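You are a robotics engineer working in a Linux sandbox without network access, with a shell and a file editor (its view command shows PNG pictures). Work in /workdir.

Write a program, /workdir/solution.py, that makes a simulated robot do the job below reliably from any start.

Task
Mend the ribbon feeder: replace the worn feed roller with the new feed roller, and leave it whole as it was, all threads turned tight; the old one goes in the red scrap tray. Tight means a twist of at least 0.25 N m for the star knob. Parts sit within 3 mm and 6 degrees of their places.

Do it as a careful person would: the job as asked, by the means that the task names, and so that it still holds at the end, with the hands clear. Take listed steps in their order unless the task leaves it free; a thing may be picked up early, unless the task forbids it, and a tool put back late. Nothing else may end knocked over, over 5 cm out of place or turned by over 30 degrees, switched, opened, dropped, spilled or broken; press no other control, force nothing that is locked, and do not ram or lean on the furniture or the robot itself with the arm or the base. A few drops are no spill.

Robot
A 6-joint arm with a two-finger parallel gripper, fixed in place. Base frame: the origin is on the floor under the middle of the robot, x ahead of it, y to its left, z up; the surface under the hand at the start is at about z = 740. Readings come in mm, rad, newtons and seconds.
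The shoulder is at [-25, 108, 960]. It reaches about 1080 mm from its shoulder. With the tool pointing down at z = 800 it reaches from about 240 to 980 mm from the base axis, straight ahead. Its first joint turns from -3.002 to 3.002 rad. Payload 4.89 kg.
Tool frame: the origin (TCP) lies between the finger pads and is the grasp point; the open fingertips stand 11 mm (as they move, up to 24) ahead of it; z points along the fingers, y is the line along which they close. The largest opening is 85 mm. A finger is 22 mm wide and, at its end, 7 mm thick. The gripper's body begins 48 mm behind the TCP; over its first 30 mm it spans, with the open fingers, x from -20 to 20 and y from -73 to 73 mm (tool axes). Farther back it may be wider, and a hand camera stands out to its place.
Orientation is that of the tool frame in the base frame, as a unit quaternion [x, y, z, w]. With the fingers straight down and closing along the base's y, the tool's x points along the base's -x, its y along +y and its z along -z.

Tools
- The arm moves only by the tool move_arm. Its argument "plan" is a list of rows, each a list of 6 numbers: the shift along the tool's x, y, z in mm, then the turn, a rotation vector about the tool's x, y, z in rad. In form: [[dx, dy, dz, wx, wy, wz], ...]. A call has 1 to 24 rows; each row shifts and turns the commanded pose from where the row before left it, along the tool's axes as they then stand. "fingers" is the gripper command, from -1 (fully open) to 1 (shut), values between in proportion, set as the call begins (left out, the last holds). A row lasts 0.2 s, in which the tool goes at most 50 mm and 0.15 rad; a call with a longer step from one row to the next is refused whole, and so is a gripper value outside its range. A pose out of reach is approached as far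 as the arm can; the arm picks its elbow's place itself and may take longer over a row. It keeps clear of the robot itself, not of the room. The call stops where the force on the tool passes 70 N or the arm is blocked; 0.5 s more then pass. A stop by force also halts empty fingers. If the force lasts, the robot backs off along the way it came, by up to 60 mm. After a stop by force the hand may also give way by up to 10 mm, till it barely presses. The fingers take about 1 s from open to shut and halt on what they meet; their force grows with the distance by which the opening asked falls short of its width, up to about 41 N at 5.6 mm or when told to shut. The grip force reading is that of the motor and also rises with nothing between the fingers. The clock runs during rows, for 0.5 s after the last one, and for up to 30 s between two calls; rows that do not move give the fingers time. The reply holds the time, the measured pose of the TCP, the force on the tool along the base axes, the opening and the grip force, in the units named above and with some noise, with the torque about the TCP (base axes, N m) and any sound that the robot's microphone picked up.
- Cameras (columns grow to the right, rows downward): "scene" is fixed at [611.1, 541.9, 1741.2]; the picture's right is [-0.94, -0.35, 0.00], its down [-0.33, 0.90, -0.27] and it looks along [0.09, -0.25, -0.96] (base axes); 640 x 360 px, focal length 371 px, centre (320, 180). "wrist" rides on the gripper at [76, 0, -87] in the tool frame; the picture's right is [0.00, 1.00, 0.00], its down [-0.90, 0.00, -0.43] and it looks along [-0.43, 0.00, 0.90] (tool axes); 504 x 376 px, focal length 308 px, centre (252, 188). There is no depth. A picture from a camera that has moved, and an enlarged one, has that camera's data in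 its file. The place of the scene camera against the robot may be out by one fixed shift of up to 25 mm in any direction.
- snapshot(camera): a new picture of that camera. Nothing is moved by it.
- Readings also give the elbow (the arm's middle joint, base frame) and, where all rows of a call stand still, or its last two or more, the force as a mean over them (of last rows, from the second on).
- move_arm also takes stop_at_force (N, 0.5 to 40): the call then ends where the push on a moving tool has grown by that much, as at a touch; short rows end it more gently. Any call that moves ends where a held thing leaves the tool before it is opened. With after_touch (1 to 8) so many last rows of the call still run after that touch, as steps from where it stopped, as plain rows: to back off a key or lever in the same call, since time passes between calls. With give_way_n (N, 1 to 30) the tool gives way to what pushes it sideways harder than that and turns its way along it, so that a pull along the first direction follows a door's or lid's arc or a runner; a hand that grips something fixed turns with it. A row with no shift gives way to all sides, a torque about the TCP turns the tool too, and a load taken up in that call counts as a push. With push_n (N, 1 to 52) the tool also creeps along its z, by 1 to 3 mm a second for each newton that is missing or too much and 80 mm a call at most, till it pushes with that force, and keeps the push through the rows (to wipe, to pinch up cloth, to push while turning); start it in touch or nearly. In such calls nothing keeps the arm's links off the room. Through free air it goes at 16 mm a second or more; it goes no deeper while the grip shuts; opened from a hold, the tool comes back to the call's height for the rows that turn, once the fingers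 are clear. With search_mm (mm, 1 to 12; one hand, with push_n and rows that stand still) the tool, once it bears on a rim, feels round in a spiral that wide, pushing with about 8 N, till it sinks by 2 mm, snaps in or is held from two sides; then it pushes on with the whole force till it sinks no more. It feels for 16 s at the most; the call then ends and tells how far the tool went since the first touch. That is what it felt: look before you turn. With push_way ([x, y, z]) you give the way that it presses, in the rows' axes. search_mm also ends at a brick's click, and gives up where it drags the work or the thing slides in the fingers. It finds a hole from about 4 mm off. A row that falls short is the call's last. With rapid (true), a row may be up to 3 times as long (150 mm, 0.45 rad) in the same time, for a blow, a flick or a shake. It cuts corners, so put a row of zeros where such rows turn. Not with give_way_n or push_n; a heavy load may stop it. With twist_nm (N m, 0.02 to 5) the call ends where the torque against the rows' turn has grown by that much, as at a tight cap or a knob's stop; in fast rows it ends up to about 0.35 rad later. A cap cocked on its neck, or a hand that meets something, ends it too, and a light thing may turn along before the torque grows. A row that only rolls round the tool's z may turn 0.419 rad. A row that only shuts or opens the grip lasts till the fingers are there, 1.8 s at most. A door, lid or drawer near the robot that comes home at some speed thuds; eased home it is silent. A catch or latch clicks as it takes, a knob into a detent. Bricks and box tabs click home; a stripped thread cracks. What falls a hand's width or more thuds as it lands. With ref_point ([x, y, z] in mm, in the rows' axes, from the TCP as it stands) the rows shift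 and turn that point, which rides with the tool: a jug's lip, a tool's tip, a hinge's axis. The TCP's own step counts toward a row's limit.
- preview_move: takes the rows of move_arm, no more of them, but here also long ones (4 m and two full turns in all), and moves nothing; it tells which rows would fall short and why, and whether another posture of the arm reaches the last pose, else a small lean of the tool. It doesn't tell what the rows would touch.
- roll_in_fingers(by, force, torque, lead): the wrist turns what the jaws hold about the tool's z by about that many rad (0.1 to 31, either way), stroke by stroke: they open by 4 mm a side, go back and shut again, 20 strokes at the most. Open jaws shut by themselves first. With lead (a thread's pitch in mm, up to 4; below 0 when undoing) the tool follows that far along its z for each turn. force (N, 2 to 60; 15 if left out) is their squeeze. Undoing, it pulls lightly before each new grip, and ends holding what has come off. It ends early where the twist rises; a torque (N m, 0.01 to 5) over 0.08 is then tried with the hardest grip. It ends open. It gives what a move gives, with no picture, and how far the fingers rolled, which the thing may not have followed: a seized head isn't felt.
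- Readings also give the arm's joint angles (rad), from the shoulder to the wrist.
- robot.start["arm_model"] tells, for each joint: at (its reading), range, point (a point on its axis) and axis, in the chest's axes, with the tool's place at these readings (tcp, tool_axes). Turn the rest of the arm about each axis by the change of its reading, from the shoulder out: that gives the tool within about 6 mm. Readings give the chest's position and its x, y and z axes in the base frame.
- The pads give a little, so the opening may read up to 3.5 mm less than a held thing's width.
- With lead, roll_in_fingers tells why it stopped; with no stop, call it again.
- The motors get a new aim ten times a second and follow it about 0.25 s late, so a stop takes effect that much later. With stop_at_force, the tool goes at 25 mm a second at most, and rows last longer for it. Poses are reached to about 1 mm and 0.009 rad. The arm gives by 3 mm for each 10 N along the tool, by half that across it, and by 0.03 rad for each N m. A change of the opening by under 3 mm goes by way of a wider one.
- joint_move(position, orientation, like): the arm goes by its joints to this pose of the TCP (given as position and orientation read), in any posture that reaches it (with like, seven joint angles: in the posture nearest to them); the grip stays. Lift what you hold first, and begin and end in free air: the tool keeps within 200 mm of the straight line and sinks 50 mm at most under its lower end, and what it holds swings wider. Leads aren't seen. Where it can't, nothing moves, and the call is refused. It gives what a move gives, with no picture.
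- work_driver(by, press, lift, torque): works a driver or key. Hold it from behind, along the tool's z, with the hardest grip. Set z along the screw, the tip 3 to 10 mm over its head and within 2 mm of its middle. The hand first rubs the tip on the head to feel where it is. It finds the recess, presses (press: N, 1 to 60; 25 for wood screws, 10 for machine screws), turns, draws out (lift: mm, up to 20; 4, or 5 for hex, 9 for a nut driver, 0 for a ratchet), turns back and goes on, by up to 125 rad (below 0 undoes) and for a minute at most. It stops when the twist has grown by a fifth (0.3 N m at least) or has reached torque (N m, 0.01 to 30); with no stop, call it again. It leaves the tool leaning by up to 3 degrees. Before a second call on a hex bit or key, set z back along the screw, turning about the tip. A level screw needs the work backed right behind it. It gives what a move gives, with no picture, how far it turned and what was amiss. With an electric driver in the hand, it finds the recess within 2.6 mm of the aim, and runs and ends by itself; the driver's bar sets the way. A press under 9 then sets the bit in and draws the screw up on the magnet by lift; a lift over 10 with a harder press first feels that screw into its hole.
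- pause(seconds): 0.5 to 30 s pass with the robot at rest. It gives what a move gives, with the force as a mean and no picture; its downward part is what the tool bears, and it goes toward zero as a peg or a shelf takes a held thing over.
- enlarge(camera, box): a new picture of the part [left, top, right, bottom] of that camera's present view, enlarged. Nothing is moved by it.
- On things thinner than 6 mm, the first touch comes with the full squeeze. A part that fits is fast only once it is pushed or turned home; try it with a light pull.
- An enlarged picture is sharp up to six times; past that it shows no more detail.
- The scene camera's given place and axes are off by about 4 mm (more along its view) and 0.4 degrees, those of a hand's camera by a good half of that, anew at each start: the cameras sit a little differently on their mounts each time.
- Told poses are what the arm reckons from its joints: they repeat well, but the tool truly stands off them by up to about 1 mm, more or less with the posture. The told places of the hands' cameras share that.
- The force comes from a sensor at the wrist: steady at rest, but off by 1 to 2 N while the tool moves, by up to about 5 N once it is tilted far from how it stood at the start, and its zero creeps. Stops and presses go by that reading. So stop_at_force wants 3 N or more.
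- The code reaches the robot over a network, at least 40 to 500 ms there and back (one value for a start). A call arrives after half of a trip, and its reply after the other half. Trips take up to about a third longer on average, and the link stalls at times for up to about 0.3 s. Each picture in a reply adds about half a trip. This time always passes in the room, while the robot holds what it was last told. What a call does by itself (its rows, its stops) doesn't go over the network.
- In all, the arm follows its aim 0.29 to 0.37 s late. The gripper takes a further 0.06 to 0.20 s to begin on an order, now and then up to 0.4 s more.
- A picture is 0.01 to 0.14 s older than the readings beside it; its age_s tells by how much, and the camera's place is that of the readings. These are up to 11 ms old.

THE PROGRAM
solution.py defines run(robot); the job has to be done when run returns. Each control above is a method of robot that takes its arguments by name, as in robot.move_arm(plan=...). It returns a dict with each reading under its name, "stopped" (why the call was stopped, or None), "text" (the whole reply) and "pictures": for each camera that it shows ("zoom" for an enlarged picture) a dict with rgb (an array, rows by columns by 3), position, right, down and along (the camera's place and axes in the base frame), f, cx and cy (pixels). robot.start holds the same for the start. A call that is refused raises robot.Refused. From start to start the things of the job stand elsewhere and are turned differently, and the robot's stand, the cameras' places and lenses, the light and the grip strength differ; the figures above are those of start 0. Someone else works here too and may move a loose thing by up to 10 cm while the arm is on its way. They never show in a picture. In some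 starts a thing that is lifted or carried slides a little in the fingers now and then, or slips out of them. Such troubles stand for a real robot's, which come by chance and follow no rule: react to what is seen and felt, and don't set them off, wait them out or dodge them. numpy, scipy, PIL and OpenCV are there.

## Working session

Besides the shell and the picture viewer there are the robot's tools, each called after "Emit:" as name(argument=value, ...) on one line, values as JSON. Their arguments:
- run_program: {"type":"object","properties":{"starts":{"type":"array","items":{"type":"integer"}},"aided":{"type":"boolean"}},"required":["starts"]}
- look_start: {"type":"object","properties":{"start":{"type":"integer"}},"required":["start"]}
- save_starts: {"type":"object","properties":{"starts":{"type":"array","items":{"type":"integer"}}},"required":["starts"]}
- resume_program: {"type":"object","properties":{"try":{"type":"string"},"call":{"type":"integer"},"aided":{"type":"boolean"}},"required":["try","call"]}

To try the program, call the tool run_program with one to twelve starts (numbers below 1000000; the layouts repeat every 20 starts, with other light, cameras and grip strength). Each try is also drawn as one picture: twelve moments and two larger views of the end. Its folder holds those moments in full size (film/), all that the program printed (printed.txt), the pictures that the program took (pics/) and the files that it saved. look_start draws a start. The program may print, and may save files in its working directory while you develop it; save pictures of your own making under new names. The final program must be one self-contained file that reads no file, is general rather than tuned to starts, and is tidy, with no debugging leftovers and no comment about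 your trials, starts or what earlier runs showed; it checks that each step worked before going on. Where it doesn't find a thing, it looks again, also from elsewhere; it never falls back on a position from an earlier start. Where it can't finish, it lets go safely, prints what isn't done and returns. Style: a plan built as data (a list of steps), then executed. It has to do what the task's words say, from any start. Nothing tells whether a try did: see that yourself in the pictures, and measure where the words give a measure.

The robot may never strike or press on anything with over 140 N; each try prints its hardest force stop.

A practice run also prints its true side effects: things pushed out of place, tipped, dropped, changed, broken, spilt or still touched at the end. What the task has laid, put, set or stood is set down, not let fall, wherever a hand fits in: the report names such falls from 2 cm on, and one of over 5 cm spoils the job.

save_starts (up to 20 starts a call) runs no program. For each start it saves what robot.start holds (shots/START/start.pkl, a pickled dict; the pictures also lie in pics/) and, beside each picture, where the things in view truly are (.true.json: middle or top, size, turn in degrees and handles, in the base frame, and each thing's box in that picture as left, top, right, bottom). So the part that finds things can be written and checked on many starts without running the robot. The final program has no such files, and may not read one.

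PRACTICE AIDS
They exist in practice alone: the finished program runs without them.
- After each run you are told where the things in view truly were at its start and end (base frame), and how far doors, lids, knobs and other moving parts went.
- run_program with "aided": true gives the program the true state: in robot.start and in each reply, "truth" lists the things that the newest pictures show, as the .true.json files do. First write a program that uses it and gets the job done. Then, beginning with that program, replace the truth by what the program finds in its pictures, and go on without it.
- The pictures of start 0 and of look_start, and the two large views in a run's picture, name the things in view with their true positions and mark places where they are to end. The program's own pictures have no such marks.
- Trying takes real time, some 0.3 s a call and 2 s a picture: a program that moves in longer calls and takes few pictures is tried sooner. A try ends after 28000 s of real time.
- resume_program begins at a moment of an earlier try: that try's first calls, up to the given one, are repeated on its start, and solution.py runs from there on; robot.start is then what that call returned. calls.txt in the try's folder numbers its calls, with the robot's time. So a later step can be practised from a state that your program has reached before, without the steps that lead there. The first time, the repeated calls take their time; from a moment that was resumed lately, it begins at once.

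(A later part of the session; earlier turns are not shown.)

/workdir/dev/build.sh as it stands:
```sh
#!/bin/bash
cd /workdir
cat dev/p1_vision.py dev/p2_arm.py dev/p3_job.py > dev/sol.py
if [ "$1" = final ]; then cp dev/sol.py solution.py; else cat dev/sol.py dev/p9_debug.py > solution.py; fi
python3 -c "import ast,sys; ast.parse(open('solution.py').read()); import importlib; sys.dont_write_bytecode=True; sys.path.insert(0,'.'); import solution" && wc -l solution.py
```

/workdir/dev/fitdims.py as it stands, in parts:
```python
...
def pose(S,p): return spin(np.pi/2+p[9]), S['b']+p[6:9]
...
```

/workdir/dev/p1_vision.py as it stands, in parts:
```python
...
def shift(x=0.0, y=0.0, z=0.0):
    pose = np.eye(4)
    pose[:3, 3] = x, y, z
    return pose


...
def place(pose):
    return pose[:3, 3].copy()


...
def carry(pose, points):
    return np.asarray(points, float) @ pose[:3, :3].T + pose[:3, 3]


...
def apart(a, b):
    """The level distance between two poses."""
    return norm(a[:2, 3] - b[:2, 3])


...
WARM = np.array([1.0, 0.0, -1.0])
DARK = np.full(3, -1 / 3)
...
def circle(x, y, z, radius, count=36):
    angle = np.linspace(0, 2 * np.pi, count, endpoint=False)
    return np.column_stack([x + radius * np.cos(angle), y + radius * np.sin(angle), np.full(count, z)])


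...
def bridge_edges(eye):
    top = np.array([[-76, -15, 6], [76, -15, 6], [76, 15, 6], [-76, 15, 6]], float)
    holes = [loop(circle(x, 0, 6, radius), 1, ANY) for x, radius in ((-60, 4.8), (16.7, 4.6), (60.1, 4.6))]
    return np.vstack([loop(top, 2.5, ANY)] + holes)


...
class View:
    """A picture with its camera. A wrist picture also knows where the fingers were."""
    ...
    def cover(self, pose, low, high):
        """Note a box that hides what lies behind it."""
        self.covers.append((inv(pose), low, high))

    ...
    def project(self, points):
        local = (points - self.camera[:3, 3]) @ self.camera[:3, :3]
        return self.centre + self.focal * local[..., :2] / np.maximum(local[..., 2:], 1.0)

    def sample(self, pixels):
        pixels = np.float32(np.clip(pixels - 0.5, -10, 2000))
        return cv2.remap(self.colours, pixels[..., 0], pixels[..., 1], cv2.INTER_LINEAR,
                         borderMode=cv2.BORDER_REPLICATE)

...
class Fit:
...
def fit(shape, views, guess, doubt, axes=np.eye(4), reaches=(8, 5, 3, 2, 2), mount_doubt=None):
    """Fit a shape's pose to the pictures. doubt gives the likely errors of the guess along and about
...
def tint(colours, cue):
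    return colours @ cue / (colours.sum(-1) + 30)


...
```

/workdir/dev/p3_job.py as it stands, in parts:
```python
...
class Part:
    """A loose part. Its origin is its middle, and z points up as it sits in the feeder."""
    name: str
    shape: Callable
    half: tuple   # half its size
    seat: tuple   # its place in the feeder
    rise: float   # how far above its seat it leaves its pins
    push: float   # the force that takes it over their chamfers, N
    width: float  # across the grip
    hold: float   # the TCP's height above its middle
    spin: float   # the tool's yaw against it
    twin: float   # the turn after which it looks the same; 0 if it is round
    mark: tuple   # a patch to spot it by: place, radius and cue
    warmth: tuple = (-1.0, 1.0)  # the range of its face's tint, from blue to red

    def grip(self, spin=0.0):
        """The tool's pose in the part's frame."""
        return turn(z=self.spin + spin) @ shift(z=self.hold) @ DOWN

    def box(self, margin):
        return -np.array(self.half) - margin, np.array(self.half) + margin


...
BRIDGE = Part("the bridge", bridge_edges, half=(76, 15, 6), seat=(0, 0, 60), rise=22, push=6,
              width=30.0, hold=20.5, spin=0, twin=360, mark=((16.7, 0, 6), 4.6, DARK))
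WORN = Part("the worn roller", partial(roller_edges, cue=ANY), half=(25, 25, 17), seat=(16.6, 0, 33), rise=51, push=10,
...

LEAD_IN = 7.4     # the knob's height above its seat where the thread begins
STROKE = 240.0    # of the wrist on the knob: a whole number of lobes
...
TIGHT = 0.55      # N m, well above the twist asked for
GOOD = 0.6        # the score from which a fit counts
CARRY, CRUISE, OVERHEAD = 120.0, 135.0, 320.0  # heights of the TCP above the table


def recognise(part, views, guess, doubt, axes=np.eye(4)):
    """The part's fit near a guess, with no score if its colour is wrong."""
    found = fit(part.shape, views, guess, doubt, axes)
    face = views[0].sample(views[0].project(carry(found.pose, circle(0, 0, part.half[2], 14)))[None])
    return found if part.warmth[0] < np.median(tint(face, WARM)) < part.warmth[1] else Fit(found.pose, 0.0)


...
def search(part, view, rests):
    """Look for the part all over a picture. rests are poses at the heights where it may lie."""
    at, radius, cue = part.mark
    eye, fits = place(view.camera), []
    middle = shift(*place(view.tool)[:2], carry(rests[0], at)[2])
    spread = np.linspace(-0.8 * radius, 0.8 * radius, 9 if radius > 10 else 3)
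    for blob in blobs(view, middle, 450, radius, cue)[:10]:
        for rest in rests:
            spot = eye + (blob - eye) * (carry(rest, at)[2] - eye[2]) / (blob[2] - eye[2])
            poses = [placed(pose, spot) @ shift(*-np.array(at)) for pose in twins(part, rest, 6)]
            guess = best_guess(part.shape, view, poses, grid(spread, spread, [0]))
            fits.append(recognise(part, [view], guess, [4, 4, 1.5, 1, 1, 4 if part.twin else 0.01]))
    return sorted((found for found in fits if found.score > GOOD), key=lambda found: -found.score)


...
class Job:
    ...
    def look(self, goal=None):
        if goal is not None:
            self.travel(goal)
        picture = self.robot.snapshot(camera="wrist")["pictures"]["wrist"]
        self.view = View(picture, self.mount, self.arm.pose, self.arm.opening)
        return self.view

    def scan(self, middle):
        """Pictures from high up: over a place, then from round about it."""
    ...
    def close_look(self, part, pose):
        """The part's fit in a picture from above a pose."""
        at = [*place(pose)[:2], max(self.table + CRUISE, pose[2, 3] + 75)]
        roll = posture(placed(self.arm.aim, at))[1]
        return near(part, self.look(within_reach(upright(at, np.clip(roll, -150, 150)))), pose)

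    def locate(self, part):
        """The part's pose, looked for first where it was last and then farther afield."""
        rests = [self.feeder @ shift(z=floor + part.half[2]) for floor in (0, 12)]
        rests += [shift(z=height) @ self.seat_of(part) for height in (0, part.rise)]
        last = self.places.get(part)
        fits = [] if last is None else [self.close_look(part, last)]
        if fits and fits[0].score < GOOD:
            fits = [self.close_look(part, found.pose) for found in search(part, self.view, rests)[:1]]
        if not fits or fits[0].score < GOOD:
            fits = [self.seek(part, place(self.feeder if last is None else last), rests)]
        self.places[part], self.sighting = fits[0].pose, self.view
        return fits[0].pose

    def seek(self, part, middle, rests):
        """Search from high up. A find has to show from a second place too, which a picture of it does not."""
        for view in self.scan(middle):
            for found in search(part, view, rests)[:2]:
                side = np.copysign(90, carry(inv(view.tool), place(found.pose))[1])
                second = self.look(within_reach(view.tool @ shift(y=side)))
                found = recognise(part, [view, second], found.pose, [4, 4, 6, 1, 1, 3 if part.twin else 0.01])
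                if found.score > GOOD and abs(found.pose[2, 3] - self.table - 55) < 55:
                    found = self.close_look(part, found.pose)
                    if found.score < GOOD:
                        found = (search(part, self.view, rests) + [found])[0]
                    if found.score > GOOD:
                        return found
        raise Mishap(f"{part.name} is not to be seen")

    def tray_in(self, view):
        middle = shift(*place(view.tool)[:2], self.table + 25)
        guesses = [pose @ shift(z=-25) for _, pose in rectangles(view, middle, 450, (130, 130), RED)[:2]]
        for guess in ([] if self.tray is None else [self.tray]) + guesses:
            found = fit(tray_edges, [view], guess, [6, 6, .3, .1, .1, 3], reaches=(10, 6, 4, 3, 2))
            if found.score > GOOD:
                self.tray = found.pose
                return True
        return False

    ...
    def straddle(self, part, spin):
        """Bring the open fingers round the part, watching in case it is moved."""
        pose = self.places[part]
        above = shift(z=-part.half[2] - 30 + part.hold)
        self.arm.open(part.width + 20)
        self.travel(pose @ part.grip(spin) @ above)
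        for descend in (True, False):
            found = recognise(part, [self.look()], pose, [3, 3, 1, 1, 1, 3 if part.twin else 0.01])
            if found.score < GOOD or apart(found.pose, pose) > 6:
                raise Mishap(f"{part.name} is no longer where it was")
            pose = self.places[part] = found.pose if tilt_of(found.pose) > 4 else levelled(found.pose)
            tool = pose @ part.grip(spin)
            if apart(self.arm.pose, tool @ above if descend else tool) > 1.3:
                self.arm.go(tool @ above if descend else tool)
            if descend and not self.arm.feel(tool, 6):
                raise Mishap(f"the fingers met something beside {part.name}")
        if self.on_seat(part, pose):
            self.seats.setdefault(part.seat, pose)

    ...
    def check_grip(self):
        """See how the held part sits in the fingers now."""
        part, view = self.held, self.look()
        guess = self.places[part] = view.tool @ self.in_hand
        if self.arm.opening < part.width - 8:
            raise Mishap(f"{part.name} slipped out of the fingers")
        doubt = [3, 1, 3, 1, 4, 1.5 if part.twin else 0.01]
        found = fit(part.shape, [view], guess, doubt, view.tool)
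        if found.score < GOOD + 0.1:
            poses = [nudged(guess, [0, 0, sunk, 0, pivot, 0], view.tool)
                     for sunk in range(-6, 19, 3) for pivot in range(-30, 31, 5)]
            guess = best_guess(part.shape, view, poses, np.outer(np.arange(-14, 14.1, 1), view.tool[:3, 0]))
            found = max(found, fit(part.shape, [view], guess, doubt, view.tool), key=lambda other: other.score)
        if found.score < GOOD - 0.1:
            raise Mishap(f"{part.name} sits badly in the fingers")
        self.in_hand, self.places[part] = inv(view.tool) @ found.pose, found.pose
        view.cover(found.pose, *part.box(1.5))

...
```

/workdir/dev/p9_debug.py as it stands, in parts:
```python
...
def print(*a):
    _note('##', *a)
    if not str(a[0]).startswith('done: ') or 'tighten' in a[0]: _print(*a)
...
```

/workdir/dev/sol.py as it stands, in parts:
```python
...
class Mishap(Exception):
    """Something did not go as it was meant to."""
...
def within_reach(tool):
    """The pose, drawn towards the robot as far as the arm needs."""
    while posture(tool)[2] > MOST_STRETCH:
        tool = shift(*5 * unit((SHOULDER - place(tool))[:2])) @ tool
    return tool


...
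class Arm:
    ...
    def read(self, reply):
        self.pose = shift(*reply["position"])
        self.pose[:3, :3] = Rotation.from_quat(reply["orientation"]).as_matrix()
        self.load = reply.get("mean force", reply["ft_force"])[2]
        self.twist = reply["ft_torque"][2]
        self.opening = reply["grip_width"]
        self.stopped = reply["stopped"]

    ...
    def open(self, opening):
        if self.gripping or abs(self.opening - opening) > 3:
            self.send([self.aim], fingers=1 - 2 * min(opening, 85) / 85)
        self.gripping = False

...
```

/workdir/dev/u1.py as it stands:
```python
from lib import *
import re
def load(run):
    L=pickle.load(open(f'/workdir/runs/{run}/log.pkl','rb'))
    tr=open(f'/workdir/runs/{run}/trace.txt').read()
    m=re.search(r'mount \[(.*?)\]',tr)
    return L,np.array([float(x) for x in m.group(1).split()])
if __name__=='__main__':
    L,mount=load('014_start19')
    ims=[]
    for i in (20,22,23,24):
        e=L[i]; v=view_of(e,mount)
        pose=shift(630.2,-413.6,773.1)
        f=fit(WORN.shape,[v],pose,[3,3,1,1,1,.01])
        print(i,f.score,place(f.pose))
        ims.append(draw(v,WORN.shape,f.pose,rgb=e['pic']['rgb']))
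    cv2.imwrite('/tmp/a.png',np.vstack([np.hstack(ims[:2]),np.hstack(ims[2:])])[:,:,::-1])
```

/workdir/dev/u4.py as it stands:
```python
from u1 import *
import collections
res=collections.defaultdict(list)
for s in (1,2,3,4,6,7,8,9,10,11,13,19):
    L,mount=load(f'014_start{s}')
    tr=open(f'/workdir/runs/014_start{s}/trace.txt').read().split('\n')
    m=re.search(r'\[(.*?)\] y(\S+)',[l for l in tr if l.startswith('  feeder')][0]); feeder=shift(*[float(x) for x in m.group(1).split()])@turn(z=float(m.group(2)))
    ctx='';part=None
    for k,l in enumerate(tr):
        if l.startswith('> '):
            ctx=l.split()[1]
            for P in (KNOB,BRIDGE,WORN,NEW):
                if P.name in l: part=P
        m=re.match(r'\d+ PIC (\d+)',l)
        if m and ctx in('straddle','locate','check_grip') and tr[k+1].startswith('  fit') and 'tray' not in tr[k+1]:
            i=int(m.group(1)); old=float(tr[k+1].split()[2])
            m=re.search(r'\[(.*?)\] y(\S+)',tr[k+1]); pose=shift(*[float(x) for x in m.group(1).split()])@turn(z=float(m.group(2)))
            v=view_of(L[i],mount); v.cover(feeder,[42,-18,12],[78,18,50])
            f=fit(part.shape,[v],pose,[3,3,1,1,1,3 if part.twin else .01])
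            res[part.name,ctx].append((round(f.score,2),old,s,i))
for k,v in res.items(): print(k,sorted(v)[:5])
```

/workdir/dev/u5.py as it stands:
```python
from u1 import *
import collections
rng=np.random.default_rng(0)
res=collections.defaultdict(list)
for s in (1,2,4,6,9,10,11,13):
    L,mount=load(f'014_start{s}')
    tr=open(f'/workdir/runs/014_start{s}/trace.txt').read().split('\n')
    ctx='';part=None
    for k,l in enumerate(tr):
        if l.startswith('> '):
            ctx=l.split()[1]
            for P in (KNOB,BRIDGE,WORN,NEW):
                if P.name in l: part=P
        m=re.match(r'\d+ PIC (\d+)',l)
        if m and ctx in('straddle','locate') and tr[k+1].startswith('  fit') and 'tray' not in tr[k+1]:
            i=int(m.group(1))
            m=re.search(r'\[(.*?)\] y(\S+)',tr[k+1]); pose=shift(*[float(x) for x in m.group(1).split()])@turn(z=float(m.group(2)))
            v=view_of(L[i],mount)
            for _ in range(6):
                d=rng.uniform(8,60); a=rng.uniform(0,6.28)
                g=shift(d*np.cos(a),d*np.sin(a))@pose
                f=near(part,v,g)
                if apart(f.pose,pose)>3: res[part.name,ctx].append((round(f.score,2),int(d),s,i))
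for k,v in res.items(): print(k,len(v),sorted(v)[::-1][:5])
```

```bash
cd /workdir; sed -i 's/return np.vstack(\[loop(top, 2.5, ANY)\] + holes)/return np.vstack([loop(top, 4, ANY)] + holes)/' dev/p1_vision.py; cat dev/p1_vision.py dev/p2_arm.py dev/p3_job.py > dev/sol.py; python3 dev/u5.py | grep bridge; python3 dev/u4.py | grep bridge
```

```text
('the bridge', 'locate') 204 [(0.59, 47, 4, 36), (0.58, 36, 10, 13), (0.55, 12, 9, 13), (0.54, 48, 1, 13), (0.53, 8, 11, 19)]
('the bridge', 'straddle') 192 [(0.64, 42, 2, 15), (0.57, 43, 4, 40), (0.56, 45, 10, 37), (0.55, 40, 13, 15), (0.52, 17, 10, 16)]
('the bridge', 'locate') [(0.59, 0.59, 4, 38), (0.9, 0.91, 19, 13), (0.93, 0.94, 6, 42), (0.93, 0.95, 6, 13), (0.93, 0.95, 11, 43)]
('the bridge', 'straddle') [(0.86, 0.84, 4, 40), (0.87, 0.89, 4, 16), (0.87, 0.91, 8, 16), (0.89, 0.88, 2, 38), (0.9, 0.88, 10, 37)]
('the bridge', 'check_grip') [(0.88, 0.9, 6, 41), (0.89, 0.9, 8, 42), (0.89, 0.92, 7, 41), (0.9, 0.94, 9, 41), (0.91, 0.94, 4, 42)]
```

```bash
cd /workdir; python3 - <<'E'
p='dev/p3_job.py'; s=open(p).read()
s=s.replace('''    warmth: tuple = (-1.0, 1.0)  # the range of its face's tint, from blue to red
''','''    sure: float = 0.55           # the score from which a fit counts
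    warmth: tuple = (-1.0, 1.0)  # the range of its face's tint, from blue to red
''')
s=s.replace("mark=((16.7, 0, 6), 4.6, DARK))","mark=((16.7, 0, 6), 4.6, DARK), sure=0.73)")
s=s.replace("GOOD = 0.6        # the score from which a fit counts\n","")
s=s.replace('''def recognise(part, views, guess, doubt, axes=np.eye(4)):
    """The part's fit near a guess, with no score if its colour is wrong."""
    found = fit(part.shape, views, guess, doubt, axes)
    face = views[0].sample(views[0].project(carry(found.pose, circle(0, 0, part.half[2], 14)))[None])
    return found if part.warmth[0] < np.median(tint(face, WARM)) < part.warmth[1] else Fit(found.pose, 0.0)
''','''def recognise(part, views, guess, doubt):
    """The part's fit near a guess, or None if its edges or its colour are not there."""
    found = fit(part.shape, views, guess, doubt)
    face = views[0].sample(views[0].project(carry(found.pose, circle(0, 0, part.half[2], 14)))[None])
    return found if found.score > part.sure and part.warmth[0] < np.median(tint(face, WARM)) < part.warmth[1] else None
''')
s=s.replace("return sorted((found for found in fits if found.score > GOOD), key=lambda found: -found.score)","return sorted(filter(None, fits), key=lambda found: -found.score)")
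s=s.replace('''        self.view = View(picture, self.mount, self.arm.pose, self.arm.opening)
''','''        self.view = View(picture, self.mount, self.arm.pose, self.arm.opening)
        if self.feeder is not None:
            self.view.cover(self.feeder, *PINCH_ROLLER)
''')
s=s.replace("LEAD_IN = 7.4 ","PINCH_ROLLER = (42, -18, 12), (78, 18, 50)  # the box round the steel roller, in the feeder's frame\nLEAD_IN = 7.4 ")
old=s[s.index("        last = self.places.get(part)\n"):s.index("    def tray_in(")]
new='''        last = self.places.get(part)
        found = None if last is None else self.find_near(part, last, rests)
        found = found or self.seek(part, place(self.feeder if last is None else last), rests)
        self.places[part], self.sighting = found.pose, self.view
        return found.pose

    def find_near(self, part, pose, rests):
        """The part's fit from close up, at a pose or within sight of it."""
        found = self.close_look(part, pose)
        for other in [] if found else search(part, self.view, rests)[:1]:
            found = self.close_look(part, other.pose)
        return found

    def seek(self, part, middle, rests):
        """Search from high up. A find has to show from a second place too, which a picture of it does not."""
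        for view in self.scan(middle):
            for found in search(part, view, rests)[:2]:
                side = np.copysign(90, carry(inv(view.tool), place(found.pose))[1])
                second = self.look(within_reach(view.tool @ shift(y=side)))
                found = recognise(part, [view, second], found.pose, [4, 4, 6, 1, 1, 3 if part.twin else 0.01])
                if found and abs(found.pose[2, 3] - self.table - 55) < 55:
                    found = self.find_near(part, found.pose, rests)
                    if found:
                        return found
        raise Mishap(f"{part.name} is not to be seen")

'''
s=s.replace(old,new)
s=s.replace("            if found.score > GOOD:\n                self.tray","            if found.score > 0.6:\n                self.tray")
s=s.replace("if found.score < GOOD or apart(found.pose, pose) > 6:","if not found or apart(found.pose, pose) > 6:")
s=s.replace("if found.score < GOOD + 0.1:","if found.score < part.sure + 0.15:").replace("if found.score < GOOD - 0.1:","if found.score < part.sure:")
open(p,'w').write(s)
E
grep -n GOOD dev/p*.py; dev/build.sh
```

```text
1130 solution.py
```

Emit:
run_program(starts=[12,14,15,16,17,18,19,20,23,25,21,22], aided=true)

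```text
start 12: the program ran to its end; ended at 459 s after 243 calls; force stops 0; side effects: none; picture: runs/015_start12/film.png
truly, at the start (base frame, mm): new feed roller middle [683.0, 145.0, 757.0], turned 65.0 degrees; roller bridge middle [730.0, 320.0, 800.0], turned -90.0 degrees; star knob middle [730.0, 260.0, 819.0], turned -90.0 degrees; worn feed roller middle [730.0, 337.0, 773.0], turned -90.0 degrees; red scrap tray top [700.0, 605.0, 744.0], turned -90.0 degrees
truly, at the end (base frame, mm): new feed roller middle [730.0, 337.0, 773.0], turned 95.0 degrees; roller bridge middle [730.0, 320.0, 800.0], turned -90.0 degrees; star knob middle [730.0, 260.0, 819.0], turned -81.0 degrees; worn feed roller middle [700.0, 606.0, 761.0], turned -78.0 degrees; red scrap tray top [700.0, 605.0, 744.0], turned -90.0 degrees; leaflet middle [1051.0, 326.0, 873.0], turned -78.0 degrees
done: tighten the star knob

start 14: the program ran to its end; ended at 458 s after 250 calls; force stops 0; side effects: none; picture: runs/015_start14/film.png
truly, at the start (base frame, mm): new feed roller middle [585.0, 34.0, 757.0], turned -28.0 degrees; roller bridge middle [730.0, 220.0, 800.0], turned -90.0 degrees; star knob middle [730.0, 160.0, 819.0], turned -90.0 degrees; worn feed roller middle [730.0, 237.0, 773.0], turned -90.0 degrees; red scrap tray top [700.0, 505.0, 744.0], turned -90.0 degrees; scrap tray middle [700.0, 505.0, 755.0], turned -90.0 degrees
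truly, at the end (base frame, mm): new feed roller middle [730.0, 237.0, 773.0], turned 62.0 degrees; roller bridge middle [730.0, 220.0, 800.0], turned -90.0 degrees; star knob middle [730.0, 160.0, 819.0], turned -85.0 degrees; worn feed roller middle [701.0, 505.0, 761.0], turned -78.0 degrees; red scrap tray top [700.0, 505.0, 744.0], turned -90.0 degrees; leaflet middle [984.0, 185.0, 873.0], turned -70.0 degrees
put the bridge back on its pins: the bridge is no longer where it was
done: tighten the star knob

start 15: the program ran to its end; ended at 462 s after 241 calls; force stops 0; side effects: none; picture: runs/015_start15/film.png
truly, at the start (base frame, mm): new feed roller middle [596.0, -89.0, 757.0], turned -57.0 degrees; roller bridge middle [630.0, 220.0, 800.0], turned -90.0 degrees; star knob middle [630.0, 160.0, 819.0], turned -90.0 degrees; worn feed roller middle [630.0, 237.0, 773.0], turned -90.0 degrees; red scrap tray top [600.0, 505.0, 744.0], turned -90.0 degrees
truly, at the end (base frame, mm): new feed roller middle [630.0, 237.0, 773.0], turned 43.0 degrees; roller bridge middle [630.0, 220.0, 800.0], turned -90.0 degrees; star knob middle [630.0, 160.0, 819.0], turned -85.0 degrees; worn feed roller middle [598.0, 505.0, 761.0], turned -78.0 degrees; red scrap tray top [600.0, 505.0, 744.0], turned -90.0 degrees; leaflet middle [913.0, 390.0, 873.0], turned -85.0 degrees
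done: tighten the star knob

start 16: the program ran to its end; ended at 522 s after 280 calls; force stops 0; side effects: none; picture: runs/015_start16/film.png
truly, at the start (base frame, mm): new feed roller middle [612.0, 64.0, 757.0], turned -33.0 degrees; roller bridge middle [730.0, 270.0, 800.0], turned -90.0 degrees; star knob middle [730.0, 210.0, 819.0], turned -90.0 degrees; worn feed roller middle [730.0, 287.0, 773.0], turned -90.0 degrees; red scrap tray top [700.0, 555.0, 744.0], turned -90.0 degrees
truly, at the end (base frame, mm): new feed roller middle [612.0, 64.0, 757.0], turned -33.0 degrees; roller bridge middle [730.0, 270.0, 800.0], turned -90.0 degrees; star knob middle [633.0, 170.0, 756.0], turned 161.0 degrees; worn feed roller middle [730.0, 287.0, 773.0], turned -90.0 degrees; red scrap tray top [700.0, 555.0, 744.0], turned -90.0 degrees; scrap tray middle [700.0, 555.0, 755.0], turned -90.0 degrees; leaflet middle [1063.0, 292.0, 873.0], turned -100.0 degrees
unscrew the star knob and set it aside: the star knob is not to be seen
unscrew the star knob and set it aside: the star knob is not to be seen
unscrew the star knob and set it aside: the star knob is not to be seen
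unscrew the star knob and set it aside: the star knob is not to be seen
unscrew the star knob and set it aside: the star knob is not to be seen
unscrew the star knob and set it aside: the star knob is not to be seen
NOT DONE: unscrew the star knob and set it aside
NOT DONE: lift off the bridge and set it aside
NOT DONE: put the worn roller in the scrap tray
NOT DONE: put the new roller on the shaft
NOT DONE: put the bridge back on its pins
NOT DONE: screw the star knob back on
NOT DONE: tighten the star knob

start 17: the program ran to its end; ended at 438 s after 245 calls; force stops 0; side effects: none; picture: runs/015_start17/film.png
truly, at the start (base frame, mm): new feed roller middle [721.0, 70.0, 757.0], turned -21.0 degrees; roller bridge middle [780.0, 320.0, 800.0], turned -90.0 degrees; star knob middle [780.0, 260.0, 819.0], turned -90.0 degrees; worn feed roller middle [780.0, 337.0, 773.0], turned -90.0 degrees; red scrap tray top [750.0, 605.0, 744.0], turned -90.0 degrees
truly, at the end (base frame, mm): new feed roller middle [780.0, 337.0, 773.0], turned 79.0 degrees; roller bridge middle [780.0, 320.0, 800.0], turned -90.0 degrees; star knob middle [780.0, 260.0, 819.0], turned -79.0 degrees; worn feed roller middle [726.0, 605.0, 761.0], turned -168.0 degrees; red scrap tray top [750.0, 605.0, 744.0], turned -90.0 degrees; leaflet middle [1116.0, 232.0, 873.0], turned -74.0 degrees
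done: tighten the star knob

start 18: the program ran to its end; ended at 532 s after 251 calls; force stops 0; side effects: none; picture: runs/015_start18/film.png
truly, at the start (base frame, mm): new feed roller middle [618.0, 91.0, 757.0], turned -44.0 degrees; roller bridge middle [630.0, 270.0, 800.0], turned -90.0 degrees; star knob middle [630.0, 210.0, 819.0], turned -90.0 degrees; worn feed roller middle [630.0, 287.0, 773.0], turned -90.0 degrees; red scrap tray top [600.0, 555.0, 744.0], turned -90.0 degrees
truly, at the end (base frame, mm): new feed roller middle [630.0, 287.0, 773.0], turned 79.0 degrees; roller bridge middle [631.0, 270.0, 800.0], turned -90.0 degrees; star knob middle [630.0, 210.0, 819.0], turned -86.0 degrees; worn feed roller middle [600.0, 556.0, 761.0], turned -78.0 degrees; red scrap tray top [600.0, 555.0, 744.0], turned -90.0 degrees; leaflet middle [903.0, 311.0, 873.0], turned -75.0 degrees
put the new roller on the shaft: the new roller is no longer where it was
done: tighten the star knob

start 19: the program ran to its end; ended at 550 s after 246 calls; force stops 0; side effects: none; picture: runs/015_start19/film.png
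truly, at the start (base frame, mm): new feed roller middle [533.0, -465.0, 757.0], turned -153.0 degrees; roller bridge middle [630.0, -430.0, 800.0], turned -90.0 degrees; star knob middle [630.0, -490.0, 819.0], turned -90.0 degrees; worn feed roller middle [630.0, -413.0, 773.0], turned -90.0 degrees; red scrap tray top [600.0, -145.0, 744.0], turned -90.0 degrees
truly, at the end (base frame, mm): new feed roller middle [630.0, -414.0, 773.0], turned 77.0 degrees; roller bridge middle [630.0, -430.0, 800.0], turned -90.0 degrees; star knob middle [630.0, -490.0, 819.0], turned -80.0 degrees; worn feed roller middle [600.0, -146.0, 761.0], turned -78.0 degrees; red scrap tray top [600.0, -145.0, 744.0], turned -90.0 degrees; leaflet middle [907.0, -477.0, 873.0], turned -92.0 degrees
done: tighten the star knob

start 20: the program ran to its end; ended at 467 s after 242 calls; force stops 0; side effects: none; picture: runs/015_start20/film.png
truly, at the start (base frame, mm): new feed roller middle [700.0, 85.0, 757.0], turned 159.0 degrees; roller bridge middle [780.0, 270.0, 800.0], turned -90.0 degrees; star knob middle [780.0, 210.0, 819.0], turned -90.0 degrees; worn feed roller middle [780.0, 287.0, 773.0], turned -90.0 degrees; red scrap tray top [750.0, 555.0, 744.0], turned -90.0 degrees
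truly, at the end (base frame, mm): new feed roller middle [780.0, 287.0, 773.0], turned -111.0 degrees; roller bridge middle [781.0, 270.0, 800.0], turned -90.0 degrees; star knob middle [780.0, 210.0, 819.0], turned -85.0 degrees; worn feed roller middle [751.0, 556.0, 761.0], turned -78.0 degrees; red scrap tray top [750.0, 555.0, 744.0], turned -90.0 degrees; leaflet middle [1109.0, 187.0, 873.0], turned -98.0 degrees
done: tighten the star knob

start 23: the program ran to its end; ended at 439 s after 241 calls; force stops 0; side effects: none; picture: runs/015_start23/film.png
truly, at the start (base frame, mm): new feed roller middle [747.0, 176.0, 757.0], turned -179.0 degrees; roller bridge middle [730.0, 370.0, 800.0], turned -90.0 degrees; star knob middle [730.0, 310.0, 819.0], turned -90.0 degrees; worn feed roller middle [730.0, 387.0, 773.0], turned -90.0 degrees; red scrap tray top [700.0, 655.0, 744.0], turned -90.0 degrees
truly, at the end (base frame, mm): new feed roller middle [730.0, 387.0, 773.0], turned -139.0 degrees; roller bridge middle [730.0, 371.0, 800.0], turned -90.0 degrees; star knob middle [730.0, 310.0, 819.0], turned -74.0 degrees; worn feed roller middle [701.0, 632.0, 761.0], turned -78.0 degrees; red scrap tray top [700.0, 655.0, 744.0], turned -90.0 degrees
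done: tighten the star knob

start 25: the program ran to its end; ended at 479 s after 242 calls; force stops 0; side effects: none; picture: runs/015_start25/film.png
truly, at the start (base frame, mm): new feed roller middle [750.0, 77.0, 757.0], turned -85.0 degrees; roller bridge middle [680.0, 370.0, 800.0], turned -90.0 degrees; star knob middle [680.0, 310.0, 819.0], turned -90.0 degrees; worn feed roller middle [680.0, 387.0, 773.0], turned -90.0 degrees; red scrap tray top [650.0, 655.0, 744.0], turned -90.0 degrees
truly, at the end (base frame, mm): new feed roller middle [680.0, 386.0, 773.0], turned 35.0 degrees; roller bridge middle [680.0, 370.0, 800.0], turned -90.0 degrees; star knob middle [680.0, 310.0, 819.0], turned -75.0 degrees; worn feed roller middle [651.0, 655.0, 761.0], turned -78.0 degrees; red scrap tray top [650.0, 655.0, 744.0], turned -90.0 degrees; leaflet middle [923.0, 533.0, 873.0], turned -91.0 degrees
done: tighten the star knob

start 21: the program ran to its end; ended at 704 s after 362 calls; force stops 0; side effects: none; picture: runs/015_start21/film.png
truly, at the start (base frame, mm): new feed roller middle [718.0, 149.0, 757.0], turned -37.0 degrees; roller bridge middle [680.0, 320.0, 800.0], turned -90.0 degrees; star knob middle [680.0, 260.0, 819.0], turned -90.0 degrees; worn feed roller middle [680.0, 337.0, 773.0], turned -90.0 degrees; red scrap tray top [650.0, 605.0, 744.0], turned -90.0 degrees
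truly, at the end (base frame, mm): new feed roller middle [764.0, 227.0, 764.0], turned -75.0 degrees; roller bridge middle [553.0, 359.0, 746.0], turned -90.0 degrees; star knob middle [555.0, 230.0, 753.0], turned 150.0 degrees; worn feed roller middle [650.0, 605.0, 761.0], turned -78.0 degrees; red scrap tray top [650.0, 605.0, 744.0], turned -90.0 degrees; scrap tray middle [650.0, 605.0, 755.0], turned -90.0 degrees
put the new roller on the shaft: the new roller slipped out of the fingers
put the new roller on the shaft: the arm was stopped in row 9: the held thing left the tool; the commanded pose is now the measured one
put the new roller on the shaft: the new roller is not to be seen
put the new roller on the shaft: the new roller is not to be seen
put the new roller on the shaft: the new roller is not to be seen
put the new roller on the shaft: the new roller is not to be seen
put the new roller on the shaft: the new roller is not to be seen
NOT DONE: put the new roller on the shaft
NOT DONE: put the bridge back on its pins
NOT DONE: screw the star knob back on
NOT DONE: tighten the star knob

start 22: the program ran to its end; ended at 455 s after 242 calls; force stops 0; side effects: none; picture: runs/015_start22/film.png
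truly, at the start (base frame, mm): new feed roller middle [548.0, 89.0, 757.0], turned -91.0 degrees; roller bridge middle [630.0, 270.0, 800.0], turned -90.0 degrees; star knob middle [630.0, 210.0, 819.0], turned -90.0 degrees; worn feed roller middle [630.0, 287.0, 773.0], turned -90.0 degrees; red scrap tray top [600.0, 555.0, 744.0], turned -90.0 degrees; scrap tray middle [600.0, 555.0, 755.0], turned -90.0 degrees
truly, at the end (base frame, mm): new feed roller middle [630.0, 287.0, 773.0], turned 39.0 degrees; roller bridge middle [630.0, 270.0, 800.0], turned -90.0 degrees; star knob middle [630.0, 210.0, 819.0], turned -82.0 degrees; worn feed roller middle [599.0, 555.0, 761.0], turned -78.0 degrees; red scrap tray top [600.0, 555.0, 744.0], turned -90.0 degrees; leaflet middle [931.0, 296.0, 873.0], turned -85.0 degrees
done: tighten the star knob
```

```bash
cd /workdir; grep -B32 -A12 -m1 "not to be seen" runs/015_start16/trace.txt | cut -c1-220 | head -10 >/dev/null; sed -n '/> lift/,/not to be seen/p' runs/015_start16/trace.txt | cut -c1-200 | head -50; echo; grep -B22 -A60 "slipped out" runs/015_start21/trace.txt | cut -c1-220
```

```text
> lift
60 t 131.6 1 {'stop_at_force': 12} [729.7, 208.9, 860.1] y149.6 t0.2 j-143 F [-0.1, -0.1, -0.8] T 0.0 w 33.7  
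> check_grip
61 PIC 10 wrist
  fit knob_edges 1.00 [728.4 208.6 845.2] y149.4 t4.5 moved [-1.3 -0.2 -0.4]
  in_hand [-1.   0.9 14.9] [ 0.1 -4.5  0.2] at [728.4 208.6 845.2] y149.4 t4.5
62 t 133.8 6  [604.5, 180.5, 860.7] y149.8 t4.6 j-144 F [-0.39, -0.52, -0.46] T 0.0 w 33.7  
> check_grip
63 PIC 11 wrist
  fit knob_edges 1.00 [604.3 180.  844.9] y149.5 t0.0 moved [ 0.   0.3 -0.9]
  in_hand [-1.2  0.6 15.8] [ 0.  -4.7  0.3] at [604.3 180.  844.9] y149.5 t0.0
> lower
64 t 135.0 2  [604.6, 180.5, 860.6] y149.8 t4.6 j-144 F [0.2, -0.3, -0.2] T 0.0 w 33.7  
65 t 138.9 13 {'stop_at_force': 4.5} [605.2, 180.4, 783.7] y149.8 t4.7 j-144 F [0.3, -0.3, -0.5] T 0.0 w 0.0 stopped in row 5: the held thing left the tool; the commanded pose is now the measured one 
66 t 140.0 2  [605.1, 180.3, 783.8] y149.8 t4.7 j-144 F [0.2, -0.5, 0.0] T 0.01 w 0.0  
67 t 142.6 9 {'stop_at_force': 4.5} [605.0, 180.4, 764.8] y149.8 t4.6 j-144 F [-0.1, -0.5, 1.2] T 0.02 w 0.0  
< lower -4.826623896143133
> let_go
68 t 143.9 1 {'fingers': 0.58} [605.0, 180.2, 765.1] y149.8 t4.6 j-144 F [-0.37, -1.11, 3.03] T 0.02 w 17.6  
69 t 145.6 5  [604.8, 180.6, 876.6] y149.8 t4.6 j-144 F [-0.34, -0.49, -0.18] T 0.01 w 18.0  
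> locate the star knob
70 t 146.7 2  [605.1, 180.2, 876.6] y148.6 t0.1 j-144 F [0.2, 0.0, -0.1] T 0.01 w 18.0  
71 PIC 12 wrist
> seek the star knob
72 t 152.6 24  [605.2, 180.4, 1060.9] y12.7 t0.1 j-8 F [0.5, 0.1, 0.0] T 0.01 w 18.0  
73 t 153.9 3  [605.2, 180.3, 1060.9] y4.8 t0.2 j0 F [0.08, 0.09, 0.01] T 0.01 w 18.0  
74 t 155.7 1 {'fingers': -1.0} [605.2, 180.4, 1060.9] y4.8 t0.2 j0 F [0.16, 0.08, 0.05] T 0.01 w 84.7  
75 PIC 13 wrist
  fit knob_edges 0.50 [632.5 168.5 753.7] y123.2 t0.0 moved [-0.3  1.3 -0.1]
  fit knob_edges 0.55 [625.3 169.6 765.7] y137.7 t0.0 moved [-0.8  2.4 -0.1]
  fit knob_edges 0.45 [611.8 170.3 819.7] y113.3 t0.0 moved [-0.2 -0.5 -0. ]
  fit knob_edges 0.45 [619.1 160.9 829.7] y103.7 t0.0 moved [-1.2  0.9 -0. ]
  fit knob_edges 0.47 [1039.3  275.8  754.3] y96.2 t0.1 moved [2.1 3.  0.5]
  fit knob_edges 0.42 [1023.1  272.1  766.2] y91.8 t0.1 moved [1.6 2.5 0.4]
  fit knob_edges 0.42 [1072.   336.9  754.2] y102.2 t0.1 moved [ 2.4 -0.7  0.4]
  fit knob_edges 0.45 [1056.6  331.9  766.4] y95.0 t0.1 moved [ 3.3 -0.8  0.6]
  fit knob_edges 0.43 [983.  304.5 820.1] y103.3 t0.1 moved [ 2.6 -3.   0.4]
  fit knob_edges 0.53 [967.6 299.6 829.9] y109.5 t0.1 moved [ 0.7 -0.4  0.2]
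  fit knob_edges 0.44 [1045.3  117.9  753.5] y138.0 t0.0 moved [-1.5  1.1 -0.3]
  fit knob_edges 0.46 [1029.   119.3  765.4] y137.5 t0.0 moved [-1.9  0.8 -0.4]
  fit knob_edges 0.48 [955.8 131.7 818.9] y144.3 t0.1 moved [-3.9  2.3 -0.8]
  fit knob_edges 0.43 [940.9 127.9 828.7] y143.6 t0.1 moved [-5.5 -2.9 -1. ]
76 t 158.7 7  [415.2, 117.7, 1061.3] y-2.8 t0.3 j0 F [-0.52, -0.37, -0.3] T 0.01 w 84.7  
77 PIC 14 wrist
  fit knob_edges 0.53 [622.2 166.  753.7] y130.7 t0.0 moved [-0.6  0.3 -0.1]
  fit knob_edges 0.57 [615.2 161.6 765.8] y125.5 t0.0 moved [ 1.  -2.7  0. ]
  fit knob_edges 0.47 [585.7 155.7 819.6] y120.1 t0.0 moved [-0.4 -2.6 -0.1]
  fit knob_edges 0.46 [577.8 154.  829.5] y119.4 t0.1 moved [-1.1 -3.2 -0.2]
  fit knob_edges 0.41 [545.   77.2 829.4] y106.9 t0.0 moved [-2.5 -0.3 -0.3]
  fit knob_edges 0.52 [716.3 212.3 765.6] y137.5 t0.1 moved [-1.2 -0.8 -0.2]

  fit roller 0.91 [717.1 153.8 769.2] y90.1 t0.5 moved [ 0.5  1.3 -1.7]
  fit roller 0.55 [715.9 156.1 774.4] y90.1 t0.5 moved [ 0.6  2.1 -0.9]
116 t 240.2 7  [706.3, 235.2, 1063.0] y16.2 t0.1 j-8 F [-0.06, -0.35, 0.03] T 0.01 w 85.1  
117 PIC 28 wrist
  fit roller 0.98 [719.4 149.6 758.8] y90.1 t0.5 moved [-0.5  0.3  0.6]
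118 t 243.8 12  [719.4, 149.0, 876.6] y16.2 t0.1 j-15 F [0.1, 0.03, -0.28] T 0.02 w 85.1  
119 PIC 29 wrist
  fit roller 0.97 [718.8 149.7 758.7] y90.1 t0.3 moved [-0.6  0.  -0.1]
  located [718.8 149.7 758.7] y90.1 t0.3
> straddle the new roller
120 t 245.5 1 {'fingers': -0.63} [719.4, 149.0, 876.7] y16.2 t0.1 j-15 F [-0.5, -0.14, 0.08] T 0.03 w 69.1  
121 t 248.9 13  [718.4, 149.2, 806.1] y68.1 t0.3 j-67 F [0.18, 0.15, -0.22] T 0.02 w 69.1  
122 PIC 30 wrist
  fit roller 0.99 [718.9 149.6 759.1] y90.1 t0.2 moved [ 0.1 -0.   0.5]
123 t 251.3 2 {'stop_at_force': 6} [718.7, 149.4, 773.6] y68.1 t0.3 j-67 F [-0.2, -0.1, 0.2] T 0.01 w 69.1  
124 PIC 31 wrist
  fit roller 0.98 [719.  149.6 759.3] y90.1 t0.2 moved [ 0.  -0.   0.1]
125 t 253.6 1 {'fingers': 1.0} [718.8, 149.4, 773.8] y68.1 t0.3 j-67 F [-0.24, -0.2, 0.46] T 0.01 w 48.8  
> lift
126 t 256.3 5 {'stop_at_force': 12} [718.5, 149.2, 814.4] y68.1 t0.3 j-67 F [-0.5, -0.2, 0.2] T 0.01 w 0.0 stopped in row 3: the held thing left the tool; the commanded pose is now the measured one 
> check_grip
127 PIC 32 wrist
## put the new roller on the shaft: the new roller slipped out of the fingers
> recover
> let_go
128 t 258.0 1 {'fingers': 0.58} [718.6, 149.2, 814.5] y68.1 t0.3 j-67 F [-0.2, -0.28, 0.37] T 0.01 w 17.9  
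129 t 259.6 4  [718.3, 149.3, 876.8] y68.1 t0.3 j-67 F [-0.35, -0.18, -0.06] T -0.01 w 17.9  
> locate the new roller
130 t 260.8 2  [718.4, 149.3, 876.8] y68.1 t0.3 j-67 F [0.1, -0.2, -0.3] T 0.01 w 17.9  
131 PIC 33 wrist
  fit roller 0.98 [720.5 147.  759. ] y90.1 t0.3 moved [ 2.1 -0.6  0.1]
  fit roller 0.95 [720.1 146.1 762.5] y90.1 t0.8 moved [ 3.2  1.5 -8.4]
  fit roller 0.42 [719.4 144.8 768.9] y90.2 t1.8 moved [ 3.1  1.3 -6.5]
132 t 262.4 2  [720.6, 147.1, 876.6] y68.1 t0.3 j-67 F [-0.7, 0.3, 0.0] T 0.0 w 17.9  
133 PIC 34 wrist
  fit roller 0.98 [720.4 147.2 758.9] y90.1 t0.3 moved [-0.1  0.2 -0.1]
  located [720.4 147.2 758.9] y90.1 t0.3
> straddle the new roller
134 t 264.5 1 {'fingers': -0.63} [720.5, 147.1, 876.6] y68.1 t0.3 j-67 F [-0.62, 0.23, -0.15] T 0.01 w 70.1  
135 t 268.1 14  [719.9, 147.4, 806.7] y127.9 t0.3 j-127 F [0.04, -0.34, -0.28] T 0.02 w 70.1  
136 PIC 35 wrist
  fit roller 0.99 [720.3 147.3 759.2] y90.1 t0.5 moved [-0.1  0.1  0.3]
137 t 270.6 2 {'stop_at_force': 6} [720.3, 147.4, 773.2] y127.9 t0.3 j-127 F [-0.6, 0.3, -0.1] T 0.04 w 70.1  
138 PIC 36 wrist
  fit roller 0.98 [720.5 147.6 758.8] y90.1 t0.5 moved [ 0.2  0.2 -0.4]
139 t 273.1 1 {'fingers': 1.0} [720.2, 147.2, 773.5] y128.0 t0.1 j-127 F [-0.34, 0.05, 0.1] T 0.03 w 49.9  
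> lift
140 t 277.4 5 {'stop_at_force': 12} [719.7, 147.3, 862.0] y128.0 t0.1 j-127 F [-0.1, 0.0, -1.2] T 0.0 w 49.9  
> check_grip
141 PIC 37 wrist
  fit roller 0.97 [720.5 148.  847.2] y90.1 t0.6 moved [ 0.5  0.3 -0.1]
  in_hand [-0.1 -1.1 14.8] [ 0.4  0.4 37.9] at [720.5 148.  847.2] y90.1 t0.6
> thread_on
142 t 280.5 9  [679.7, 337.1, 862.1] y78.2 t0.6 j-61 F [-0.17, 0.59, -0.13] T 0.03 w 0.0 stopped in row 9: the held thing left the tool; the commanded pose is now the measured one 
## put the new roller on the shaft: the arm was stopped in row 9: the held thing left the tool; the commanded pose is now the measured one
> recover
> let_go
143 t 281.9 1 {'fingers': 0.58} [679.7, 337.1, 862.1] y78.2 t0.6 j-61 F [-0.26, -0.28, -0.1] T 0.02 w 17.9  
144 t 283.1 2  [679.7, 337.2, 876.7] y78.2 t0.6 j-61 F [0.3, 0.0, -0.4] T -0.01 w 17.9  
> locate the new roller
145 t 285.1 6  [681.1, 337.1, 922.2] y78.2 t0.1 j-61 F [-0.6, -0.1, -0.4] T 0.0 w 17.9  
146 PIC 38 wrist
  fit roller 0.42 [772.3 227.2 758.7] y90.1 t0.5 moved [-2.1  0.1 -0.2]
  fit roller 0.49 [763.3 228.3 770.6] y90.1 t0.4 moved [-1.4 -0.1 -0.4]
  fit roller 0.42 [762.2 228.5 775.8] y90.1 t0.8 moved [-0.9 -0.5  0.5]
> seek the new roller
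147 t 289.6 16  [680.9, 337.6, 1061.7] y17.4 t0.2 j0 F [0.0, 0.0, -0.2] T 0.01 w 17.9  
148 t 291.6 1 {'fingers': -1.0} [680.9, 337.6, 1061.7] y17.4 t0.2 j0 F [-0.23, -0.06, -0.14] T 0.01 w 85.1  
149 PIC 39 wrist
  fit roller 0.48 [769.5 226.4 758.8] y90.1 t0.4 moved [-1.4  2.2 -0.1]
  fit roller 0.61 [763.8 229.2 770.7] y90.1 t0.8 moved [-2.7  2.2 -0.2]
  fit roller 0.63 [762.2 230.  775. ] y90.1 t0.8 moved [-2.6  2.2 -0.3]
  fit roller 0.40 [951.1 650.7 758.3] y90.1 t0.1 moved [-1.5 -3.6 -0.6]
  fit roller 0.46 [939.5 640.2 770.2] y90.1 t0.1 moved [-1.9 -3.5 -0.7]
  fit roller 0.44 [935.3 636.4 774.6] y90.1 t0.1 moved [-2.  -3.5 -0.7]
  fit roller 0.43 [885.9 592.2 825.4] y90.1 t0.1 moved [-3.9 -3.1 -0.9]
150 t 294.0 5  [707.3, 251.8, 1061.7] y17.4 t0.2 j-7 F [-0.15, -0.13, -0.35] T 0.02 w 85.1  
151 PIC 40 wrist
  fit roller 0.65 [764.4 228.4 769.3] y90.2 t2.2 moved [ 2.2 -1.6 -5.7]
152 t 297.3 11  [763.6, 228.2, 877.1] y17.4 t0.3 j-10 F [0.03, -0.14, -0.32] T 0.02 w 85.1  
153 PIC 41 wrist
  fit roller 0.52 [763.5 227.4 768.8] y90.2 t3.7 moved [-0.9 -1.  -0.5]
  fit roller 0.47 [762.4 227.4 770.6] y90.1 t0.6 moved [ 0.8  0.6 -0.4]
```

View /workdir/runs/015_start21/film.png

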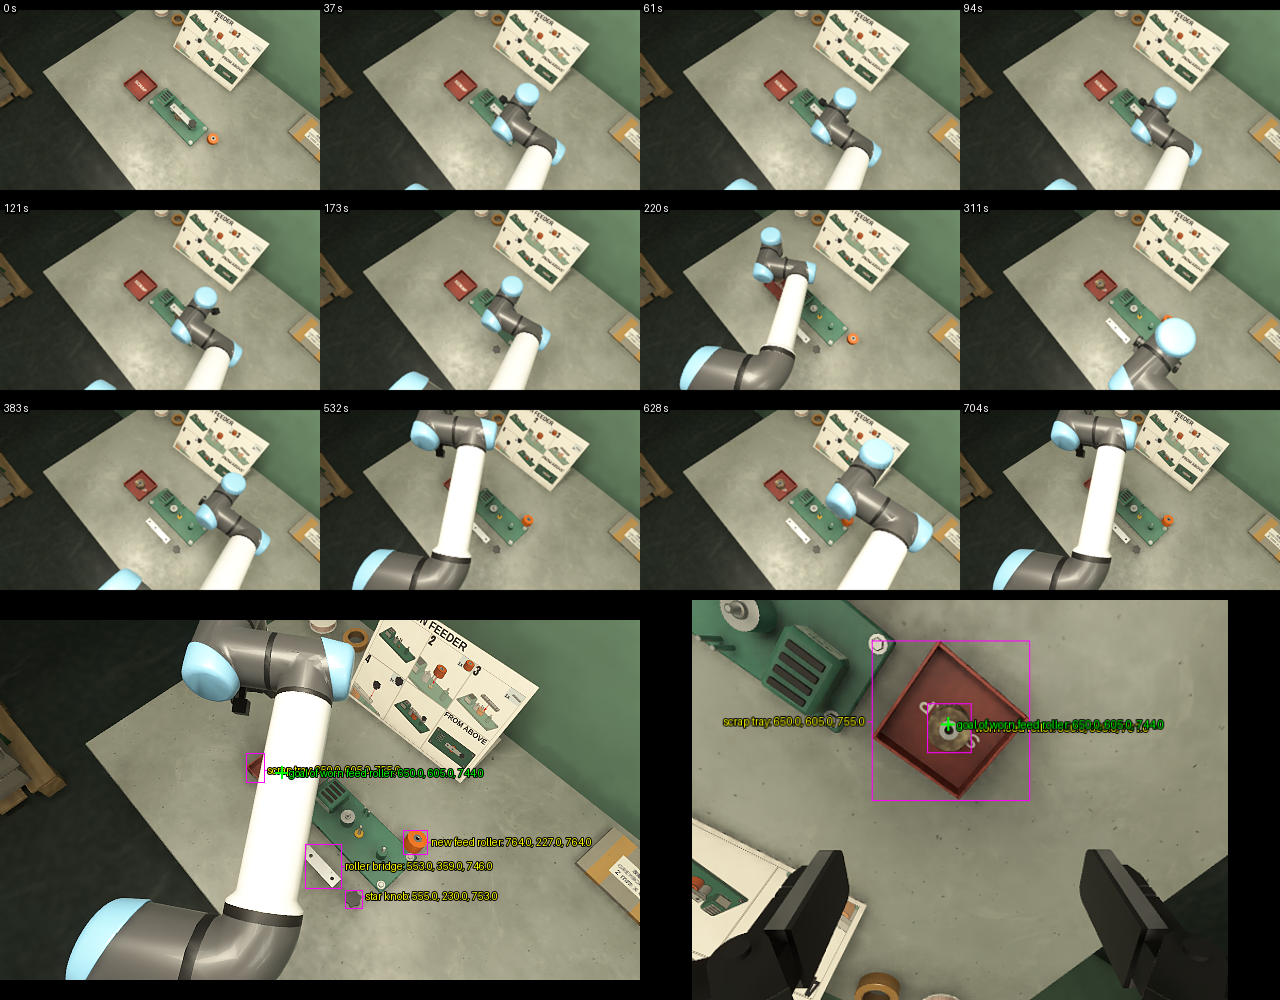

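```bash
cd /workdir; cat > dev/u6.py <<'E'
from u1 import *
ims=[]
for run,idx in (('015_start21',(38,41)),('015_start16',(12,13))):
    L,mount=load(run)
    for i in idx:
        print([ (t['name'],t['centre'],t['yaw'],t.get('tilt'),t['size']) for t in L[i]['truth'] if 'new' in t['name'] or 'knob' in t['name']])
        ims.append(cv2.resize(L[i]['pic']['rgb'],None,fx=2,fy=2,interpolation=cv2.INTER_CUBIC))
cv2.imwrite('/tmp/a.png',np.vstack([np.hstack(ims[:2]),np.hstack(ims[2:])])[:,:,::-1])
E
python3 dev/u6.py; grep -B8 -A3 -m1 "> lift" runs/015_start16/trace.txt | cut -c1-160; cat runs/015_start21/calls.txt | sed -n '124,128p;140,144p' | cut -c1-250
```

```text
[('new feed roller', [764.0, 227.0, 764.0], -75.0, 163, [50.0, 49.0, 34.0]), ('star knob', [555.0, 230.0, 753.0], 150.0, 0, [39.0, 34.0, 26.0])]
[('new feed roller', [764.0, 227.0, 764.0], -75.0, 163, [50.0, 49.0, 34.0]), ('star knob', [555.0, 230.0, 753.0], 150.0, 0, [39.0, 34.0, 26.0])]
[('new feed roller', [612.0, 64.0, 757.0], -33.0, 0, [50.0, 49.0, 34.0]), ('star knob', [633.0, 170.0, 756.0], 161.0, 64, [39.0, 34.0, 26.0])]
[('new feed roller', [612.0, 64.0, 757.0], -33.0, 0, [50.0, 49.0, 34.0]), ('star knob', [633.0, 170.0, 756.0], 161.0, 64, [39.0, 34.0, 26.0])]
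52 t 112.2 1 {'fingers': -0.17} [728.7, 210.9, 839.7] y149.8 t0.3 j-143 F [0.42, 0.06, -0.06] T 0.0 w 49.9  
53 t 115.5 13  [729.7, 209.0, 840.1] y-90.2 t0.2 j96 F [-0.06, -0.17, 0.06] T 0.01 w 49.9  
54 t 117.2 1 {'fingers': 1.0} [730.0, 209.0, 840.3] y-90.2 t0.2 j96 F [0.8, -0.06, 0.13] T 0.01 w 33.7  
55 t 120.6 14  [729.1, 210.9, 841.2] y149.9 t0.2 j-144 F [0.94, 4.81, -7.52] T -0.02 w 33.7  
56 t 122.3 1 {'fingers': -0.17} [729.1, 211.0, 841.1] y150.0 t0.2 j-144 F [0.08, 0.22, -0.26] T 0.02 w 49.9  
57 t 125.6 13  [730.1, 208.8, 840.2] y-90.1 t0.2 j96 F [0.19, 0.0, -0.02] T 0.01 w 49.9  
58 t 126.9 1 {'fingers': 1.0} [730.2, 208.9, 840.6] y-90.1 t0.3 j96 F [0.6, -0.21, 0.22] T 0.01 w 33.7  
59 t 130.3 14  [729.7, 209.0, 845.0] y149.6 t0.1 j-143 F [0.07, -0.13, -0.46] T 0.0 w 33.7  
> lift
60 t 131.6 1 {'stop_at_force': 12} [729.7, 208.9, 860.1] y149.6 t0.2 j-143 F [-0.1, -0.1, -0.8] T 0.0 w 33.7  
> check_grip
61 PIC 10 wrist
124 251.4 s snapshot
125 253.6 s move_arm
126 256.3 s move_arm
127 256.5 s snapshot
128 258.0 s move_arm
140 277.4 s move_arm
141 277.6 s snapshot
142 280.5 s move_arm
143 281.9 s move_arm
144 283.1 s move_arm
```

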